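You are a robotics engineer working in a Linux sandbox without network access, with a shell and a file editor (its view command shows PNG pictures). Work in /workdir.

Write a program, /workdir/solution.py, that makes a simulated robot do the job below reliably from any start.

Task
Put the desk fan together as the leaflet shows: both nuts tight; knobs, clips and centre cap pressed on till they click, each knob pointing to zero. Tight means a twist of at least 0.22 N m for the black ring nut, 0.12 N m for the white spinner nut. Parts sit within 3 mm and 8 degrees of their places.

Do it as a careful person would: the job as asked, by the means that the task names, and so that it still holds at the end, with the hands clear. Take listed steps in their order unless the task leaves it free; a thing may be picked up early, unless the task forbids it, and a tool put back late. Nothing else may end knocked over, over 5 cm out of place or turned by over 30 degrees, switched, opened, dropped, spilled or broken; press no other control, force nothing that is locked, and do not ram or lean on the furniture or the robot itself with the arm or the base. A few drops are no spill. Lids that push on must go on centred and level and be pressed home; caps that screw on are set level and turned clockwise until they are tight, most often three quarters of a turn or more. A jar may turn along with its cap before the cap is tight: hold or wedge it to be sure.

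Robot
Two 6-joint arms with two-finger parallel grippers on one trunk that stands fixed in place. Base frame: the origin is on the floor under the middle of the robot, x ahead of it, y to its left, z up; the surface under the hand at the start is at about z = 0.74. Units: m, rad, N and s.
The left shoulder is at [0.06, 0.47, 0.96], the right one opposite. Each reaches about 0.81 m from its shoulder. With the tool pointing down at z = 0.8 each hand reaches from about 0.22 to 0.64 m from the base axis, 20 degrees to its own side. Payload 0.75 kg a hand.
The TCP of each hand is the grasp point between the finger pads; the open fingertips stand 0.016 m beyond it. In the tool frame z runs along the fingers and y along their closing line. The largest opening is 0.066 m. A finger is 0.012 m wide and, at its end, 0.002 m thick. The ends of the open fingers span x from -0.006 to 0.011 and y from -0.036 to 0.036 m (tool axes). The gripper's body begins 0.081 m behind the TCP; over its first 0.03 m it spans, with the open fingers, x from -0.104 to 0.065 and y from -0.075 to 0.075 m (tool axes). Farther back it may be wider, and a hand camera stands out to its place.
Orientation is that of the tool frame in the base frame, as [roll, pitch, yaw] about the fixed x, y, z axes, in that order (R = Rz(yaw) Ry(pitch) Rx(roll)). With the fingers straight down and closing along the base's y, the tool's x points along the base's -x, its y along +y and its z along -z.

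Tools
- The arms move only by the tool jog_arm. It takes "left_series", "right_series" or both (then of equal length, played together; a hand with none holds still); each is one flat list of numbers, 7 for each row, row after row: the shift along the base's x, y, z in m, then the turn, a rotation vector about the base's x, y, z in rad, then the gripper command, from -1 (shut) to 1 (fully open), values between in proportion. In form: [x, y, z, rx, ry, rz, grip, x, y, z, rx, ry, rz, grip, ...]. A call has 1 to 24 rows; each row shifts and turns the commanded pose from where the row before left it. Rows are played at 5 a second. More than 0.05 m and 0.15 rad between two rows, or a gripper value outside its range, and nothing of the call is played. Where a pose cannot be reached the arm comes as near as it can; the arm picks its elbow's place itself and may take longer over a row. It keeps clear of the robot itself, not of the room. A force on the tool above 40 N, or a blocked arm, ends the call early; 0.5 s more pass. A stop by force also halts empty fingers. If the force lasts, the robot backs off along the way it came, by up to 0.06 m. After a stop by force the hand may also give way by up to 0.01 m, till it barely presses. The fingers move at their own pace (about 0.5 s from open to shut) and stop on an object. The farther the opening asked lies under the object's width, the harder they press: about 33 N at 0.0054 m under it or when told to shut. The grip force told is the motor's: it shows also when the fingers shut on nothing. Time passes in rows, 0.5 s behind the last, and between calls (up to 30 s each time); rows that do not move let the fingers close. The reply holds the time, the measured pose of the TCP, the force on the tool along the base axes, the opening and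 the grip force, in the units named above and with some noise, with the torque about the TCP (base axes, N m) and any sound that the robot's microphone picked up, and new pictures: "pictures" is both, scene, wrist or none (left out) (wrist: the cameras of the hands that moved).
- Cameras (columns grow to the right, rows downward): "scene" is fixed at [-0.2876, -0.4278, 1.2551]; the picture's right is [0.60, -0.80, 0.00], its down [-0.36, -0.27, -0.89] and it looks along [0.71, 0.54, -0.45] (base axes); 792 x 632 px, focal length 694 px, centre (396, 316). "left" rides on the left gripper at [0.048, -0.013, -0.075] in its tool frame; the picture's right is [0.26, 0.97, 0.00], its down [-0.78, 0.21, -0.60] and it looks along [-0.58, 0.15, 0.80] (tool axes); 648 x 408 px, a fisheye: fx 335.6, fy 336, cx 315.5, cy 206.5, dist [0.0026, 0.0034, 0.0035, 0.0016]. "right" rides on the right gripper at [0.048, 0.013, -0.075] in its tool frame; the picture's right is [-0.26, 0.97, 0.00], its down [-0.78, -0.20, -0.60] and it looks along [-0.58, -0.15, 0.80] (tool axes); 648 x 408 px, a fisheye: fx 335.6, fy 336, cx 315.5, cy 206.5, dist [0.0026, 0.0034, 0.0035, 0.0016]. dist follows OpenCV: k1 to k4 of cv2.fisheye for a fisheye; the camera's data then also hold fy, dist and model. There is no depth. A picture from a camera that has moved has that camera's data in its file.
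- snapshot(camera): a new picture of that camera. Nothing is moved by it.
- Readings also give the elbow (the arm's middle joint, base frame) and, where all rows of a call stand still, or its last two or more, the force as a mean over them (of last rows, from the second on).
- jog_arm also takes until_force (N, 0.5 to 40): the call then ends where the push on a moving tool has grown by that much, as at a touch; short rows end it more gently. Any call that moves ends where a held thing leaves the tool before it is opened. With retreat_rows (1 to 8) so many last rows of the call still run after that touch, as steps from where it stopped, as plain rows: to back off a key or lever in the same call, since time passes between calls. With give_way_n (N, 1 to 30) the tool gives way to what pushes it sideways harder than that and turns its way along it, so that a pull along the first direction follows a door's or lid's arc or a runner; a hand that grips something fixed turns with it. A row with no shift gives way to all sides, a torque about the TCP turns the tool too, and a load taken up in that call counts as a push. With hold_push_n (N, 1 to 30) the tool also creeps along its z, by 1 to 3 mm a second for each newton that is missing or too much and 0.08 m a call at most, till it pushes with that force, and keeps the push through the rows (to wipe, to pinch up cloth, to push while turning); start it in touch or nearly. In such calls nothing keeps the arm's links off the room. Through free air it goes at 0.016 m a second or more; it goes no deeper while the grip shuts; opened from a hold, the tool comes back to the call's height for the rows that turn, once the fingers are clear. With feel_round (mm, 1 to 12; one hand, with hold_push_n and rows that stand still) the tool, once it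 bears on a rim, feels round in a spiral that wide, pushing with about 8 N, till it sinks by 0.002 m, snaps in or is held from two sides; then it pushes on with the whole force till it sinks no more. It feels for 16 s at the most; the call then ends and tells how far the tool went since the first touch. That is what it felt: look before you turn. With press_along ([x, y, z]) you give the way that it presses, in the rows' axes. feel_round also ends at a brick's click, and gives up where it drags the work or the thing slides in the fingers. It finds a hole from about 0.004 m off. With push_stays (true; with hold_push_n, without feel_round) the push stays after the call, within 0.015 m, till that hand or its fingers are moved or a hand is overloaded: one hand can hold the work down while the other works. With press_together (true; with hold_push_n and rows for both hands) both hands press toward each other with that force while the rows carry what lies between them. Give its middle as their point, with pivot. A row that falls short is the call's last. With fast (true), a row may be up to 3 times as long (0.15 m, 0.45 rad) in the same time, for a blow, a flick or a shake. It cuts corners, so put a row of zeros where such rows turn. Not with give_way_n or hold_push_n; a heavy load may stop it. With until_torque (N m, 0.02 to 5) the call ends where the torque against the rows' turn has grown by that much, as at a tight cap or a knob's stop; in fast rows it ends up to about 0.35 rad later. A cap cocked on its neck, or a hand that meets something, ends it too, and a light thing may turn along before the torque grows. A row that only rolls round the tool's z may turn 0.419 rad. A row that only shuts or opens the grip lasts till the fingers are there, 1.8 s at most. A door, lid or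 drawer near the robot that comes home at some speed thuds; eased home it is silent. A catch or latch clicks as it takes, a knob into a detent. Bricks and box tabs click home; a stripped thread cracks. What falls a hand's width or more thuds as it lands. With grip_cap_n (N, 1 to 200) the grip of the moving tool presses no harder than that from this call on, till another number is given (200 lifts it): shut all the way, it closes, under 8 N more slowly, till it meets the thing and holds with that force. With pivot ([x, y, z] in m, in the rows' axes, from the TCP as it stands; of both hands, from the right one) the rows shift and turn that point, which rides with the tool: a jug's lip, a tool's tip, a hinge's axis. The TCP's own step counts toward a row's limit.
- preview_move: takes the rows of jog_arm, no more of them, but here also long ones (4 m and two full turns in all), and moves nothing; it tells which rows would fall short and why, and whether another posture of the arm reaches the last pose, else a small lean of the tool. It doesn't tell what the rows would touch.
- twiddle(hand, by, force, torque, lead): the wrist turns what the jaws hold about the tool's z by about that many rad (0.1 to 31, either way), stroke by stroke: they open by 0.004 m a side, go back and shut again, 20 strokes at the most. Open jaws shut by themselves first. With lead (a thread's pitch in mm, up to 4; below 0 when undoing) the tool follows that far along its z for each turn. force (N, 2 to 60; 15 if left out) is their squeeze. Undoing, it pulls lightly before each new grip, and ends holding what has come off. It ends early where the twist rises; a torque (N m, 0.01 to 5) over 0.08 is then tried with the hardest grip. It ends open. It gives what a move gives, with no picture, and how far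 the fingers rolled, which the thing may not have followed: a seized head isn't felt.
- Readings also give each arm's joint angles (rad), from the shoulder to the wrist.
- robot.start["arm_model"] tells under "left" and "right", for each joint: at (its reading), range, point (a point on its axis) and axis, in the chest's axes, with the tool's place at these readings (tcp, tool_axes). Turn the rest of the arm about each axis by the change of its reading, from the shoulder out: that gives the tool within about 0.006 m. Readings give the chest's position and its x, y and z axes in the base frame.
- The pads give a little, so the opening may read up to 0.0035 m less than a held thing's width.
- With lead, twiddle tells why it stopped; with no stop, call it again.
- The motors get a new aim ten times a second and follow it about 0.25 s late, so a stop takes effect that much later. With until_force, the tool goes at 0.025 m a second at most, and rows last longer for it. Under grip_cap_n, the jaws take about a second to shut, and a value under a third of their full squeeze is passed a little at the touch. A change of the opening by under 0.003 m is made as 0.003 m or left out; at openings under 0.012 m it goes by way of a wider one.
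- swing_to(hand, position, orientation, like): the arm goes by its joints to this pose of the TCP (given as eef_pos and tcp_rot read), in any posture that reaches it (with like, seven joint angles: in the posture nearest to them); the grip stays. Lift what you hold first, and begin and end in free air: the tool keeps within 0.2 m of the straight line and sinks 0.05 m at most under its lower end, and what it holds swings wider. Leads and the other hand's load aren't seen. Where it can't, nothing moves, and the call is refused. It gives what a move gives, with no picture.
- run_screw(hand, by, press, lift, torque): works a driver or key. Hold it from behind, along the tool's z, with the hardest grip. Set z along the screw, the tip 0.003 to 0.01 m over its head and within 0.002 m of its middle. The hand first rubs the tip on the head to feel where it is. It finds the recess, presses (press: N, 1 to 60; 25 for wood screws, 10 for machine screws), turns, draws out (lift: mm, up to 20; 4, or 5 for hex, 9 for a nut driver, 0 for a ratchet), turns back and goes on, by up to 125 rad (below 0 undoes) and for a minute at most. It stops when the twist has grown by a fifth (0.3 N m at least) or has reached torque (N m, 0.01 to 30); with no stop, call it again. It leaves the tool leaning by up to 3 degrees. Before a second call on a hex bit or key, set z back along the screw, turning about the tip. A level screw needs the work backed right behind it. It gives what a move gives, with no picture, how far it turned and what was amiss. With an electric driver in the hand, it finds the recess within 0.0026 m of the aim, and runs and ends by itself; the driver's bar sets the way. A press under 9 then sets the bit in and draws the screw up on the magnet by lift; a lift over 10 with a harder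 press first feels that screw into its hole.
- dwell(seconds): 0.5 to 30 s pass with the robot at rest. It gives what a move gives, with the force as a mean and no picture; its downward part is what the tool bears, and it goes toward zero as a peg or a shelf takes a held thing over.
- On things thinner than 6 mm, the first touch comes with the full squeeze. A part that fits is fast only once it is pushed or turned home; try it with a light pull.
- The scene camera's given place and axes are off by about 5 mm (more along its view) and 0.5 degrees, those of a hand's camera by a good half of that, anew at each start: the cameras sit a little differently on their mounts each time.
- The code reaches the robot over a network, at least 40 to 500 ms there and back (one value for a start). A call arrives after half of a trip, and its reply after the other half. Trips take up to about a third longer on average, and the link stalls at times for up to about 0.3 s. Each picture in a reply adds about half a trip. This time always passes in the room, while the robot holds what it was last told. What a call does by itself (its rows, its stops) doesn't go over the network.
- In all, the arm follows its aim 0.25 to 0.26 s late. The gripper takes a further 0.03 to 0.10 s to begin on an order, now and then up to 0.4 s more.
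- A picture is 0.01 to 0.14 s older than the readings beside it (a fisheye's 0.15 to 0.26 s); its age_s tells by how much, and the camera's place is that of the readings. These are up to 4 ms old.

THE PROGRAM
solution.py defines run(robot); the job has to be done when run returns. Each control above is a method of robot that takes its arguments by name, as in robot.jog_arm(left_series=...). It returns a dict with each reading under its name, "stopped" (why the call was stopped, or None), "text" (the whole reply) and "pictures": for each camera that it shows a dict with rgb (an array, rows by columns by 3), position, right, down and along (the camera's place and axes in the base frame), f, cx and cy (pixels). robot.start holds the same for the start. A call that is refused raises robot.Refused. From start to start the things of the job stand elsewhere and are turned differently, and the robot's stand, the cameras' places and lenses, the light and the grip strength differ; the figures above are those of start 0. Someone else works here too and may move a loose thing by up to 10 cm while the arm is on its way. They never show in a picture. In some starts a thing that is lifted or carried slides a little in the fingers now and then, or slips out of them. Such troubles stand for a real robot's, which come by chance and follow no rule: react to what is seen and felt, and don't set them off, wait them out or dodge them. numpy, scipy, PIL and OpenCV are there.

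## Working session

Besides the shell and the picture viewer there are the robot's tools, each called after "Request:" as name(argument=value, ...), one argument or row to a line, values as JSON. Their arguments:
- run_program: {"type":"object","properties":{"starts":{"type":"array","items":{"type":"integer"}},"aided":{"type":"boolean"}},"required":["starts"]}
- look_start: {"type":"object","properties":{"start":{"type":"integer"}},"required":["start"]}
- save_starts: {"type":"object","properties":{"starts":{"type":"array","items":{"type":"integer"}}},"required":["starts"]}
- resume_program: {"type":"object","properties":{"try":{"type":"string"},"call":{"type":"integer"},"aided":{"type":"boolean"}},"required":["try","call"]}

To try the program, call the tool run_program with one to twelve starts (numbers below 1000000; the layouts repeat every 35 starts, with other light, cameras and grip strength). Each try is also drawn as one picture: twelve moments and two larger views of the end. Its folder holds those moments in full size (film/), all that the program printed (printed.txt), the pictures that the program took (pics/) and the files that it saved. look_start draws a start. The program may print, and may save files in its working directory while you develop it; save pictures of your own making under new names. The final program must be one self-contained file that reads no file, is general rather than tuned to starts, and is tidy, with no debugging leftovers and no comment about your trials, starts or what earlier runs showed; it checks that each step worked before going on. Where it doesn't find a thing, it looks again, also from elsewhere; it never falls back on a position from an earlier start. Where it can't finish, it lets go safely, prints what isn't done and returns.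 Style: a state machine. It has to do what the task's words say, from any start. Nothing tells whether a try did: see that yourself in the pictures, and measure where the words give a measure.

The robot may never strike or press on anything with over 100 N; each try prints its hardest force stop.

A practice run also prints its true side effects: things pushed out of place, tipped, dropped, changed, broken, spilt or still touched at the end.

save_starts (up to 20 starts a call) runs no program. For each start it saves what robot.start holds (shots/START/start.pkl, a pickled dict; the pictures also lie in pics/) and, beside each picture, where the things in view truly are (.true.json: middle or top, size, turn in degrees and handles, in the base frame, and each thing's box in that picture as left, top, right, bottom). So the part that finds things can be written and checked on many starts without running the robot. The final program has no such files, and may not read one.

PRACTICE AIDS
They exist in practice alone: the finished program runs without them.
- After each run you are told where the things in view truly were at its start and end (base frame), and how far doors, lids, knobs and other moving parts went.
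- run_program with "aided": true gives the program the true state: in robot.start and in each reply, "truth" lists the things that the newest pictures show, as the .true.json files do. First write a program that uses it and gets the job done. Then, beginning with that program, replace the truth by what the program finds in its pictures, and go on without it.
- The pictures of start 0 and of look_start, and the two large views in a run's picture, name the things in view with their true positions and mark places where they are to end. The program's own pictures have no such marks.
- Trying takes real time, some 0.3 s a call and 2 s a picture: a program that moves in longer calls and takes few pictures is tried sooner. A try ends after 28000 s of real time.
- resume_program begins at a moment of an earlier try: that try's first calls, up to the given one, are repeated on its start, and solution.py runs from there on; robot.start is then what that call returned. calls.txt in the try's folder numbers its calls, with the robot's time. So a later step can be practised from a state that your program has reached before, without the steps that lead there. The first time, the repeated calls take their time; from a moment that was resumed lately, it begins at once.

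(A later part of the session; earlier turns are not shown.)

```bash
cd /workdir && wc -l src/* && cat src/j_job.py
```

```text
      0 src/__pycache__
    101 src/a_geometry.py
    191 src/b_shapes.py
    178 src/c_view.py
     58 src/d_fingers.py
    145 src/e_parts.py
    291 src/f_arm.py
    287 src/g_finding.py
    503 src/h_room.py
      7 src/header.txt
    205 src/i_skills.py
    378 src/j_job.py
   2344 totalwc: src/__pycache__: Is a directory
```

```bash
cd /workdir && cat src/i_skills.py
```

```text
from h_room import *  # BUILD-DROP

# ----------------------------------------------------------------------------------------------
# Looking and moving: what the steps of the job are made of.
# ----------------------------------------------------------------------------------------------

# Poses from which a hand surveys its half of the table: x, y, and yaw and lean in degrees.
SWEEP = ((0.27, 0.42, 0, 0), (0.39, 0.43, 0, 0), (0.51, 0.42, 0, 5), (0.49, 0.16, -15, 5), (0.38, 0.14, -15, 0), (0.27, 0.13, -15, 0))
# Ways in which a part may have slid or swung between the pads: shifts and turns in the tool's frame.
SLIPS = np.array([(4, 0, 0, 0, 0, 0), (-4, 0, 0, 0, 0, 0), (0, 0, 4, 0, 0, 0), (0, 0, -3, 0, 0, 0),
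                  (0, 0, 0, 0, 8, 0), (0, 0, 0, 0, -8, 0)]) * np.repeat([MM, DEG], 3)
RIM_SLIPS = np.r_[SLIPS, [(0, 0, 0, sag * DEG, 0, swing * DEG) for sag in (-10, -7, -4, 0, 4, 7, 10) for swing in (-4, 0, 4)]]
FAN_SHIFT, FAN_TWIST = np.array([3, 3, 2]) * MM, np.array([0.01, 0.01, 0.03])


def levelled(where):
    return level_at(*where[:2, 3], yaw_of(where))


class Worker:
    """The arms, what is known of the room, the plan in hand, and the pose of the part in the tool's
    frame while it is held."""

    def __init__(self, robot):
        self.link = Link(robot)
        self.arms = [Arm(self.link, name) for name in ("left", "right")]
        self.arm, self.gauge = self.arms[0], Gauge(self.arms)
        self.room = self.plan = self.held = None

    @property
    def kind(self):
        return self.plan.thing.kind

    @property
    def fan(self):
        return self.room.fan

    @property
    def grips(self):
        """Whether the fingers are shut on something as wide as the part."""
        return self.arm.opening == 0 and -3.8 * MM < self.arm.gap - self.kind.width < 2.5 * MM

    def use(self, arm):
        """Let this arm work, once the other has withdrawn."""
        if arm is not self.arm:
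            self.park()
            self.arm = arm

    def park(self):
        self.travel(pose((0.28, 0.42 * self.arm.side, 1.02), DOWN))

    def travel(self, target, **options):
        load = None if self.held is None else self.plan.thing
        path = self.room.route(self.arm, target, load, self.held) if self.room else [self.arm.joints_for(target)]
        return self.arm.follow(path, **options)

    def look_from(self, target):
        return self.arm.view(self.travel(target, rest=2, look=True))

    def rise(self, height):
        """Go straight up, as far as the arm reaches, and look."""
        while height > 5 * MM and self.arm.joints_for(raised(self.arm.tool, height))[2] < JOINT_RANGE[0, 2]:
            height -= 3 * MM
        return self.arm.view(self.arm.move(raised(self.arm.tool, height), pace=0.02, rest=2, look=True))

    def open(self, opening):
        self.held = None
        self.arm.grip(opening, grip_cap_n=200)

    def sweep(self, swing):
        """Pictures of the whole table, with the hands turned aside by the swing."""
        views = []
        for arm in self.arms:
            self.use(arm)
            arm.opening = FULL_GAP
            own = [self.look_from(pose((x, y * arm.side, 1.0), hand_turn((yaw + swing) * arm.side * DEG, lean * DEG)))
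                   for x, y, yaw, lean in SWEEP]
            if not self.gauge.sightings:
                arm.mount = max((fit_mount(view, arm.mount, view.gap) for view in own[2:]), key=lambda found: found[1])[0]
            views += map(arm.locate, own)
        return views

    def circle(self, point, distance, count):
        """Pictures of the point from several sides, with both hands."""
        views = []
        for arm in sorted(self.arms, key=lambda arm: arm is not self.arm):
            tools = self.room.vantages(arm, point, distance)
            for tool in tools[::1 + (len(tools) - 1) // count] if tools else ():
                self.use(arm)
                views.append(self.look_from(tool))
        return views

    def calibrate(self, views):
        """Find the stand and the guards, and from them the arms' errors.  More pictures are added."""
        marks = find_landmarks(views, Board(views))
        if not marks or marks[0].kind is not STAND:
            raise Lost("the stand is not in sight")
        self.gauge.add(marks, views, (20 if self.gauge.sure else 45) * MM)
        parts, things = (self.fan.parts, self.room.things) if self.room else ([], [])
        self.room = Room(self.arms, Board(views), Fan(marks[0].pose, parts), marks[1:] + things)
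        closer = self.circle(apply(self.fan.pose, 60 * MM * UP), 0.27, len(VANTAGES))
        self.gauge.add(marks, closer, 20 * MM)
        if not self.gauge.sure:
            raise Lost("too few pictures show the stand")
        views[:] = [view.arm.locate(view) for view in views + closer]
        self.room = Room(self.arms, Board(views), Fan(marks[0].pose, parts), marks[1:])
        self.note("gauge", [sum(s[0] is a for s in self.gauge.sightings) for a in self.arms], *[a.errors[:6] / DEG for a in self.arms])  # DEBUG

    def find_fan(self, view, blockers=(), doubt=1.0):
        """Correct the fan's pose from this picture, and tell whether it shows.  In full doubt, allow
        that it has slid or turned, and seek it far round if need be."""
        def searched(guesses, shift, twist, reach, margin):
            other = sight(view, fan.body, guesses, shift, twist, reach, blockers, tries=6)
            return other if other.support > max(fit.support + margin, 0.4) and other.count > min(fit.count / 2, 60) else fit

        fan = self.fan
        fit = sight(view, fan.body, [fan.pose], doubt * FAN_SHIFT, doubt * FAN_TWIST, 0.0, blockers)
        if doubt == 1:
            fit = searched([fan.pose], FAN_SHIFT, FAN_TWIST, 10 * MM, 0.04)
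        if doubt == 1 and not blockers:
            fit = searched([fan.pose @ round_about(yaw) for yaw in range(-42, 43, 6)], FAN_SHIFT, FAN_TWIST, 15 * MM, 0.05)
        if doubt == 1 and fit.support < 0.4:
            steps = np.arange(-0.1, 0.11, 0.04)
            guesses = [pose((x, y, 0)) @ levelled(fan.pose) @ round_about(yaw) for x in steps for y in steps for yaw in (-20, 0, 20)]
            fit = searched(guesses, (20 * MM, 20 * MM, 2 * MM), (0.01, 0.01, 0.2), 25 * MM, 0.1)
        self.seen("fan", view, fan.body, fit, fan.pose, blockers)  # DEBUG
        if fit.support > 0.33:
            fan.pose = fit.pose
        return fit.support > 0.33

    def need_fan(self, view, blockers=(), doubt=1.0):
        if not self.find_fan(view, blockers, doubt):
            raise Lost("the fan does not show where it should stand")

    def recognise(self, view, reach):
        """Find the planned part again near its place, with the help of the last pictures of it, and move
        the grasp along with it.  Tells whether the plan still suits the way it lies."""
        thing, kind, blockers = self.plan.thing, self.kind, self.room.blockers(self.plan.thing)
        views = thing.views = thing.views[-2:] + [view]
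        where = end_for_end(views, kind, examine(views, kind, thing.middle[:2], self.room.board, reach, blockers).pose)
        fit = pin_down(view, kind, [where], (3 * MM, 3 * MM, 2 * MM), (1 * DEG, 1 * DEG, 5 * DEG), 5 * MM * kind.small, blockers)
        self.seen("loose", view, kind.body, fit, thing.pose, blockers)  # DEBUG
        if fit.support < 0.45:
            self.rejected.append(thing)
            raise Lost(f"the {kind.name} is not where it was")
        before, old = thing.middle, thing.pose
        thing.pose = min((fit.pose @ round_about(yaw) for yaw in range(0, 360, kind.period or 2)),
                         key=lambda turned: norm(difference(turned, old)[3:]))
        step = difference(thing.pose, old)
        self.plan.grasp = pose(thing.middle, rot_z(step[5])) @ pose(-before) @ self.plan.grasp
        if kind is STAND:
            self.fan.pose = thing.pose
        return norm(step[:3]) < 12 * MM and norm(step[3:]) < 8 * DEG

    def find_held(self, view, shift, twist, blockers=()):
        """Correct the pose of the part in the hand from this picture, also if it has slid."""
        if not self.grips:
            raise Setback(f"the {self.kind.name} has slipped out")
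        tool, body = self.arm.tool, self.kind.body
        guesses = [tool @ self.held @ round_about(yaw) for yaw in ((0, -3, 3, -6, 6) if self.kind in GUARDS + KNOBS else (0,))]
        fit = sight(view, body, guesses, shift, (twist, twist, 0.06 if self.kind in KNOBS else twist), 0.0, blockers)
        if fit.support < 0.65:
            pads = placed(TIP_X, 0, TIP_Z - 4)
            slid = [tool @ nudged(pads, step) @ inverse(pads) @ self.held for step in (RIM_SLIPS if self.kind is WHITE_GUARD else SLIPS)]
            other = sight(view, body, slid, 2 * MM, 0.06, 0.0, blockers)
            fit = other if other.support > fit.support + 0.1 else fit
        self.seen("held", view, body, fit, guesses[0], blockers)  # DEBUG
        if fit.support < (0.4 if self.kind in GUARDS else 0.25):
            raise Setback(f"the {self.kind.name} does not show between the fingers")
        self.held = inverse(tool) @ fit.pose

    def at_height(self, height):
        """The pose of the part over its seat with its underside so high above the stand's."""
        return self.fan.pose @ raised(self.plan.seat, height - self.plan.seat[2, 3])

    def height_of(self, where):
        return (inverse(self.fan.pose) @ where)[2, 3]

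    def off_seat(self, where):
        """The step from the part's seat to this pose, in the stand's frame."""
        return difference(inverse(self.fan.pose) @ where, self.plan.seat)

    def find_both(self, view):
        """Correct the poses of the held part and of the fan below it.  The teal guard and the propeller
        hide too much of the fan to tell much that is new about it."""
        self.find_held(view, 1.2 * MM, 0.02, [(NECK_AND_SHAFT, self.fan.pose)])
        hiding = [(self.kind.cover, self.arm.tool @ self.held)]
        if self.kind is TEAL_GUARD:
            self.find_fan(view, hiding, 0.1)
        elif self.kind is not PROPELLER or not self.find_fan(view, hiding, 0.2):
            self.need_fan(view, hiding)

    def find_on_fan(self, view, heights, shift, twist):
        """The fit of the part that has been let go over its seat, at about one of these heights."""
        self.find_fan(view, [(self.kind.cover, self.at_height(heights[0]))])
        blockers = [(self.fan.body, self.fan.pose)]
        fit = sight(view, self.kind.body, list(map(self.at_height, heights)), shift, twist, 0.0, blockers)
        self.seen("on fan", view, self.kind.body, fit, self.at_height(SEATS[self.kind].end), blockers)  # DEBUG
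        return fit

    def lower(self, target):
        """Take the held part down to the target's place, and tell how far above it stays."""
        arm = self.arm
        arm.move(pose(target[:3, 3] - (arm.tool @ self.held)[:3, 3]) @ arm.tool, free=False, pace=0.004, rest=1)
        return self.height_of(arm.tool @ self.held) - self.height_of(target)
```

```bash
cd /workdir && cat src/j_job.py
```

```text
from i_skills import *  # BUILD-DROP

# ----------------------------------------------------------------------------------------------
# The job as a state machine.  Each state does one step, checks it, and returns the next state.
# ----------------------------------------------------------------------------------------------

CLICKING = (*KNOBS, CLIP, CAP)
LIGHT_GRIP = {RING_NUT: 8, SPINNER_NUT: 6}
TIGHT = {RING_NUT: 0.34, SPINNER_NUT: 0.22}  # N m as read, which takes in the wrist's own friction
AIMS = np.array([(0, 0, 0)] * 3 + [(1.1, 0, 0), (-1.1, 0, 0), (0, 0, 0), (0, 0.9, 0), (0, -0.9, 0), (0, 0, 0)]) * MM
SCREWING_TIPS = 5 * MM  # how high the fingertips stand above a nut's underside
MOST_SETBACKS, MOST_PLANS, MOST_STROKES = 8, 24, 24


class Job(Worker):
    def __init__(self, robot):
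        super().__init__(robot)
        self.surveys = self.clicks = 0
        self.offered = self.fast = False
        self.lost = True
        self.advance()

    def run(self, state):
        while state:
            self.enter(state)  # DEBUG
            try:
                state = state()
            except Setback as setback:
                print(f"Setback in step '{state.__name__}': {setback}")
                self.setbacks += 1
                self.shunned += [self.plan] if self.plan else []
                self.lost |= isinstance(setback, Lost) or self.setbacks % 3 == 0
                state = None if state == self.give_up else self.recover if self.setbacks <= MOST_SETBACKS else self.give_up
        missing = ORDER[len(self.fan.parts):] if self.room else ORDER
        print("Not done: " + ", ".join(kind.name for kind in missing) if missing else "The fan is put together.")

    def advance(self):
        """Start the counts of attempts afresh, since the job has got on."""
        self.setbacks = self.plans = 0
        self.rejected, self.shunned = [], []

    def begin(self):
        """Take both arms out of each other's way."""
        self.use(self.arms[1])
        return self.survey

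    def survey(self):
        """Look the table over, and find the fan and the parts that are still loose."""
        last_seen = self.plan.thing.middle if self.plan and self.setbacks > 1 else None
        views = self.sweep((0, 25, -25)[self.setbacks % 3])
        if self.room and self.fan.has(WHITE_GUARD):
            closer = self.circle(apply(self.fan.pose, 60 * MM * UP), 0.27, 4)
            self.fan.pose = levelled(self.fan.pose)
            if not any(map(self.find_fan, closer[::-1])):
                raise Lost("the fan is not in sight")
            views, things = views + closer, []
        else:
            self.calibrate(views)
            things = self.room.things
        if last_seen is not None:
            views += self.circle(np.r_[last_seen[:2], BOARD_Z], 0.22, 3)
        wanted = [kind for kind in ORDER[len(self.fan.parts):] if all(thing.kind is not kind for thing in things)]
        doubted = [thing for thing in self.rejected if thing.kind.small
                   and sum(thing.covers(other.middle) for other in self.rejected) > 1]
        found = find_things(views, wanted, self.room.board, things + self.fan.pieces + doubted)
        self.room = Room(self.arms, self.room.board, self.fan, things + found)
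        self.surveyed()  # DEBUG
        if self.offered and sum(thing.kind is self.kind for thing in found) < wanted.count(self.kind):
            return self.revisit
        if len(found) < len(wanted) and self.setbacks < 2:
            raise Lost("not all parts are in sight")
        self.lost = False
        return self.choose

    def revisit(self):
        """A part that was let go on the fan and is not on the table may be in its place after all."""
        plan = self.plan
        self.use(plan.arm)
        self.arm.opening, self.lost = self.kind.release, False
        self.room.things.append(plan.thing)
        self.travel(raised(self.fan.pose @ plan.seat @ inverse(plan.goal) @ plan.end, 15 * MM))
        return self.inspect

    def choose(self):
        """Decide what to move next, with which arm and where to."""
        if len(self.fan.parts) == len(ORDER):
            return self.finish
        self.plans += 1
        if self.plans > MOST_PLANS:
            return self.give_up
        self.fan.pose, self.offered, self.fast = levelled(self.fan.pose), False, False
        self.room.shunned = self.shunned
        plan, self.room.near = self.room.next_plan(), None
        if plan is None:
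            raise Lost(f"there is no way to get the {self.fan.due.name} to its place")
        self.use(plan.arm)
        self.plan, self.arm.opening = plan, plan.thing.kind.opening
        self.planned()  # DEBUG
        return self.rehearse if plan.mounts and not self.kind.small else self.approach

    def rehearse(self):
        """A large part in the hand hides the fan, so look at the fan first from where the hand will be."""
        seat = SEATS[self.kind]
        self.need_fan(self.look_from(raised(self.plan.end, seat.mouth - seat.end + 6 * MM)))
        return self.approach

    def approach(self):
        """Look at the part from some way off and from just above it."""
        plan, arm, hover = self.plan, self.arm, self.kind.hover
        posture = arm.joints_for(raised(plan.grasp, hover))
        vantages = sorted(self.room.vantages(arm, plan.thing.middle, 0.2), key=lambda tool: norm(arm.joints_for(tool) - posture))
        if not vantages or self.recognise(self.look_from(vantages[0]), 20 * MM):
            if self.recognise(self.look_from(raised(plan.grasp, hover)), 8 * MM if vantages else 20 * MM):
                return self.take
        self.room.near = plan
        return self.choose

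    def take(self):
        """Close the fingers on the part, lift it, and see how it sits in the hand."""
        arm, grasp, kind = self.arm, self.plan.grasp, self.kind
        arm.settle(raised(grasp, (20 if kind is STAND else 12) * MM), height=3 * MM)
        arm.move(grasp, rest=1, pace=0.012)
        arm.settle(grasp, tolerance=1 * MM)
        if norm(difference(arm.tool, grasp)[:3]) > 6 * MM:
            raise Setback(f"the hand does not get down to the {kind.name}")
        held, self.plan.thing.views = inverse(arm.tool) @ self.plan.thing.pose, []
        arm.grip(0, rest=3, grip_cap_n=200)
        self.note("shut", held[:3, 3] / MM)  # DEBUG
        if not self.grips:
            raise Setback(f"the fingers have missed the {kind.name}")
        if kind is STAND:
            return self.shove
        self.held = as_held(kind, held)
        self.find_held(self.rise(30 * MM), 2 * MM, 0.03)
        return self.carry

    def shove(self):
        """Slide or turn the stand on the board, taking some of its weight."""
        arm, stand = self.arm, self.plan.thing
        held = inverse(levelled(stand.pose)) @ arm.tool
        for where in self.plan.goal:
            arm.move(raised(where @ held, 4 * MM), free=False, pace=0.005, rest=1)
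            self.fan.pose = stand.pose = levelled(arm.tool @ inverse(held))
        for _ in range(3):
            arm.drag(self.plan.goal[-1] @ inverse(stand.pose) @ arm.tool)
            self.fan.pose = stand.pose = levelled(arm.tool @ inverse(held))
        arm.relax()
        self.open(STAND.opening)
        self.recognise(self.rise(STAND.hover), 20 * MM)
        if self.room.stand_legs():
            return self.choose
        self.advance()
        return self.survey

    def carry(self):
        """Settle where the part can go, the way it sits in the hand."""
        thing, room = self.plan.thing, self.room
        thing.pose = self.arm.tool @ self.held
        if self.plan.mounts:
            plan = (room.mounting(thing, self.arm, self.plan.seat) or room.mounting(thing, self.arm)
                    or room.ferrying(thing, holder=self.arm))
            if plan is None:
                self.plan.seat, self.plan.end = None, self.plan.grasp
            else:
                plan.grasp, self.plan = self.plan.grasp, plan
        return self.offer if self.plan.mounts else self.put_down

    def put_down(self):
        """Set the part on the board, and see how it has come to lie."""
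        arm, thing, end, board = self.arm, self.plan.thing, self.plan.end, self.room.board
        self.travel(raised(end, 30 * MM), rest=1)
        skin = apply(end @ self.held, self.kind.skin)
        clear = min((skin[:, 2] - board.ground(skin)).min(), tip_heights(end, [self.kind.width], board)[0])
        arm.settle(raised(end, 5 * MM - clear), tolerance=2 * MM, height=2 * MM)
        arm.move(raised(arm.tool, -8 * MM), free=False, pace=0.004, rest=1)
        arm.relax()
        thing.pose = arm.tool @ self.held
        self.open(self.kind.release)
        self.recognise(self.rise(self.kind.hover), 20 * MM)
        return self.choose

    def offer(self):
        """Bring the part over its seat, and down to the mouth of the fit."""
        seat = SEATS[self.kind]
        self.clicks, self.strokes, self.snug = self.link.clicks, 0, 0
        self.find_both(self.look_from(self.at_height(seat.top + 12 * MM) @ inverse(self.held)))
        self.offered = True
        if seat.top > seat.mouth:
            self.arm.settle(self.at_height(seat.top + 6 * MM), self.held, 1 * MM, 3 * MM)
        return self.insert

    def insert(self):
        """Line the part up by sight and try it in its fit; if it stays on the mouth, try again."""
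        arm, seat = self.arm, SEATS[self.kind]
        depth, lever = min(5 * MM, seat.mouth - seat.rest), 0.12 if self.kind in GUARDS else 0.02
        for attempt, aside in enumerate(AIMS):
            arm.settle(self.at_height(seat.mouth + 7 * MM), self.held, 1.5 * MM, 2.5 * MM, lever)
            self.find_both(arm.look())
            shift = pose(rot_z(heading(arm.tool[:3, 0])) @ aside)
            arm.settle(shift @ self.at_height(seat.mouth + 5.5 * MM), self.held, 0.6 * MM, 2.5 * MM, lever)
            self.note("aimed", difference(arm.tool @ self.held, self.at_height(seat.mouth)) / MM, look=True)  # DEBUG
            short = self.lower(shift @ self.at_height(seat.mouth - depth - 1 * MM))
            self.note("probed", round(short / MM, 1), look=True)  # DEBUG
            if short > depth / 2 + 1 * MM and attempt % 3 == 2 and self.kind not in GUARDS:
                arm.feel(self.held)
                self.note("felt", look=True)  # DEBUG
            self.find_both(arm.look())
            miss = self.off_seat(arm.tool @ self.held)
            if norm(miss[:2]) < 3 * MM and miss[2] < seat.mouth - seat.end - depth / 2:
                return self.seat
            self.find_both(arm.view(arm.move(raised(arm.tool, 12 * MM), free=False, pace=0.005, rest=2, look=True)))
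        raise Setback(f"the {self.kind.name} does not go on")

    def seat(self):
        """Let the part down as far as it goes by itself."""
        seat = SEATS[self.kind]
        for _ in range(3):
            if self.height_of(self.arm.tool @ self.held) < seat.rest + 1 * MM:
                break
            self.lower(self.at_height(seat.rest - 1.5 * MM))
        self.note("seated", round((self.height_of(self.arm.tool @ self.held) - seat.rest) / MM, 1), look=True)  # DEBUG
        if self.kind not in CLICKING + NUTS:
            return self.let_go
        if self.height_of(self.arm.tool @ self.held) > seat.rest + 2.2 * MM:
            raise Setback(f"the {self.kind.name} does not go down")
        return self.press if self.kind in CLICKING else self.catch_thread

    def push(self, frame, forces):
        """Push down ever harder until there is a click."""
        for force in forces:
            if self.link.clicks == self.clicks:
                self.arm.bear(frame, force)
                self.note("bear", force)  # DEBUG
        self.fast = self.link.clicks > self.clicks

    def press(self):
        """Press the held part on."""
        self.push(self.held, (4, 8, 12, 16, 20))
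        return self.let_go

    def tap(self):
        """Press the part on with the shut fingertips, which can push harder than the grip holds."""
        arm = self.arm
        tip = placed(TIP_X + np.clip(-60 * arm.tool[2, 0], -4.8, 4.8), 0, TIP_Z)
        top = pose(apply(self.plan.thing.pose, UP * self.kind.height), arm.tool[:3, :3])
        arm.grip(0)
        arm.settle(raised(top, 4 * MM), tip, 0.7 * MM, 1.5 * MM)
        arm.move(raised(arm.tool, -6 * MM), free=False, pace=0.004, rest=1)
        self.push(tip, (8, 14, 20, 25, 30))
        arm.relax()
        arm.move(raised(arm.tool, 10 * MM), pace=0.01)
        if not self.fast:
            raise Setback(f"the {self.kind.name} does not click")
        return self.let_go

    def catch_thread(self):
        """Give the nut its first turn."""
        arm = self.arm
        arm.grip(0, grip_cap_n=8)
        arm.bear(self.held, 2)
        arm.roll(LAST_TWIST - arm.joints[5], until_torque=0.08)
        self.height = SEATS[self.kind].rest
        self.note("first stroke", look=True)  # DEBUG
        return self.regrip

    def regrip(self):
        """Let go of the nut, turn the wrist back, and centre the fingers on the nut again."""
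        arm, seat = self.arm, SEATS[self.kind]
        self.strokes += 1
        if self.strokes > MOST_STROKES:
            raise Setback(f"the {self.kind.name} does not get tight")
        arm.relax()
        self.open(self.kind.release + 2 * MM)
        view = arm.view(arm.roll(FIRST_TWIST - arm.joints[5], rest=2, look=True))
        fit = self.find_on_fan(view, [self.height], (0.4 * MM, 0.4 * MM, 1 * MM), 0.003)
        if fit.support < 0.42:
            return self.inspect
        self.height = np.clip(self.height_of(fit.pose), seat.end, seat.mouth)
        axis, tool = self.fan.pose[:3, 2], arm.tool[:3, :3]
        grasp = pose(self.at_height(self.height + SCREWING_TIPS + TIP_Z * MM)[:3, 3], turn_between(tool[:, 2], -axis) @ tool)
        if norm(difference(grasp, arm.tool)[:2]) > 4 * MM:
            arm.move(raised(arm.tool, max(0.0, grasp[2, 3] + 14 * MM - arm.tool[2, 3])))
            arm.settle(raised(grasp, 14 * MM), tolerance=1 * MM, height=3 * MM)
        arm.settle(grasp, tolerance=0.6 * MM)
        return self.screw

    def screw(self):
        """Turn the nut by one stroke of the wrist: briskly, with a light grip that lets it run true, or,
        near its end, slowly and with the stand held down."""
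        arm, seat = self.arm, SEATS[self.kind]
        near = self.snug or self.height < seat.end + 1.7 * MM
        arm.grip(0, grip_cap_n=200 if near else LIGHT_GRIP[self.kind])
        tips = self.height_of(arm.tool @ placed(0, 0, TIP_Z)) - self.height
        self.note("closed", round(tips / MM, 1))  # DEBUG
        if not self.grips or tips < 2 * MM:
            return self.regrip
        if self.snug:
            return self.tighten
        if near or self.height > seat.rest - 0.7 * MM:
            arm.bear(np.eye(4), 6 if near else 1.5, rest=0)
        stopped = arm.roll(LAST_TWIST - arm.joints[5], 0.1 if near else 0.4, until_torque=0.08)["stopped"]
        self.note("stroke", self.strokes, round(self.height / MM, 1), round(arm.joints[5], 2))  # DEBUG
        return self.tighten if stopped and "torque" in stopped else self.regrip

    def tighten(self):
        """Grip hard, hold the stand down, and turn by small steps until the twist is enough.  The nut
        counts as tight once it takes that twist again at once, after a fresh grip."""
        arm, goal, twist = self.arm, TIGHT[self.kind], 0.0
        arm.grip(0, grip_cap_n=200)
        arm.bear(np.eye(4), 9, rest=1)
        start = arm.joints[5]
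        while twist < goal and arm.aim[5] < min(start + 0.8, JOINT_RANGE[1, 5]):
            arm.roll(np.clip((goal + 0.08 - twist) / 7, 0.015, 0.04))
            twist = -arm.reading("torque") @ arm.read_pose()[:3, 2]
            self.note("twist", round(twist, 3), round(arm.joints[5], 3))  # DEBUG
        self.snug = 0 if twist < goal else self.snug + 1 if arm.joints[5] < start + 0.5 else 1
        self.fast = self.snug >= (2 if self.height < SEATS[self.kind].end + 1.7 * MM else 4)
        return self.let_go if self.fast else self.regrip

    def let_go(self):
        self.arm.relax()
        self.open(self.kind.release)
        return self.inspect

    def inspect(self):
        """See that the part sits in its place."""
        kind, seat, thing = self.kind, SEATS[self.kind], self.plan.thing
        fit = self.find_on_fan(self.rise(30 * MM), [seat.end, seat.rest, seat.mouth], (1 * MM, 1 * MM, 2 * MM), 0.04)
        thing.pose, self.height = fit.pose, self.height_of(fit.pose)
        miss = self.off_seat(fit.pose)
        upright = fit.support > 0.42 and norm(miss[:2]) < 2.5 * MM and norm(miss[3:5]) < 6 * DEG
        down = upright and miss[2] < 2.5 * MM
        if self.fast and kind in CLICKING or down and (self.fast or kind not in CLICKING + NUTS):
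            self.room.things.remove(thing)
            self.fan.parts.append(Thing(kind, self.plan.seat))
            self.plan, self.offered = None, False
            self.advance()
            return self.choose
        if upright and self.height < (seat.mouth + seat.rest) / 2 + 1 * MM:
            if kind in CLICKING:
                return self.tap
            if kind in NUTS:
                return self.regrip
        raise Lost(f"the {kind.name} is not in its place")

    def recover(self):
        """Get the hand clear; then go on with what it holds, or else look afresh."""
        arm = self.arm
        arm.relax()
        if self.held is not None and self.grips:
            arm.grip(0, grip_cap_n=200)
            above = SEATS[self.kind].top + 12 * MM - self.height_of(arm.tool @ self.held) if self.offered else 0
            self.find_held(self.rise(max(above, 15 * MM)), 2 * MM, 0.03)
            self.offered = False
            return self.carry
        self.open(min(max(arm.opening, arm.gap + 10 * MM), FULL_GAP))
        if self.offered and not self.lost:
            return self.inspect
        if arm.tool[2, 3] < 0.96:
            self.rise(30 * MM)
        return self.survey if self.lost else self.choose

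    def give_up(self):
        """Set down what is held and withdraw."""
        if self.held is not None and self.grips and not self.offered:
            self.plan.end = self.plan.grasp
            self.put_down()
        self.arm.relax()
        self.open(min(max(self.arm.opening, self.arm.gap + 10 * MM), FULL_GAP))
        return self.finish()

    def finish(self):
        self.park()


def run(robot):
    job = Job(robot)
    job.run(job.begin)
```

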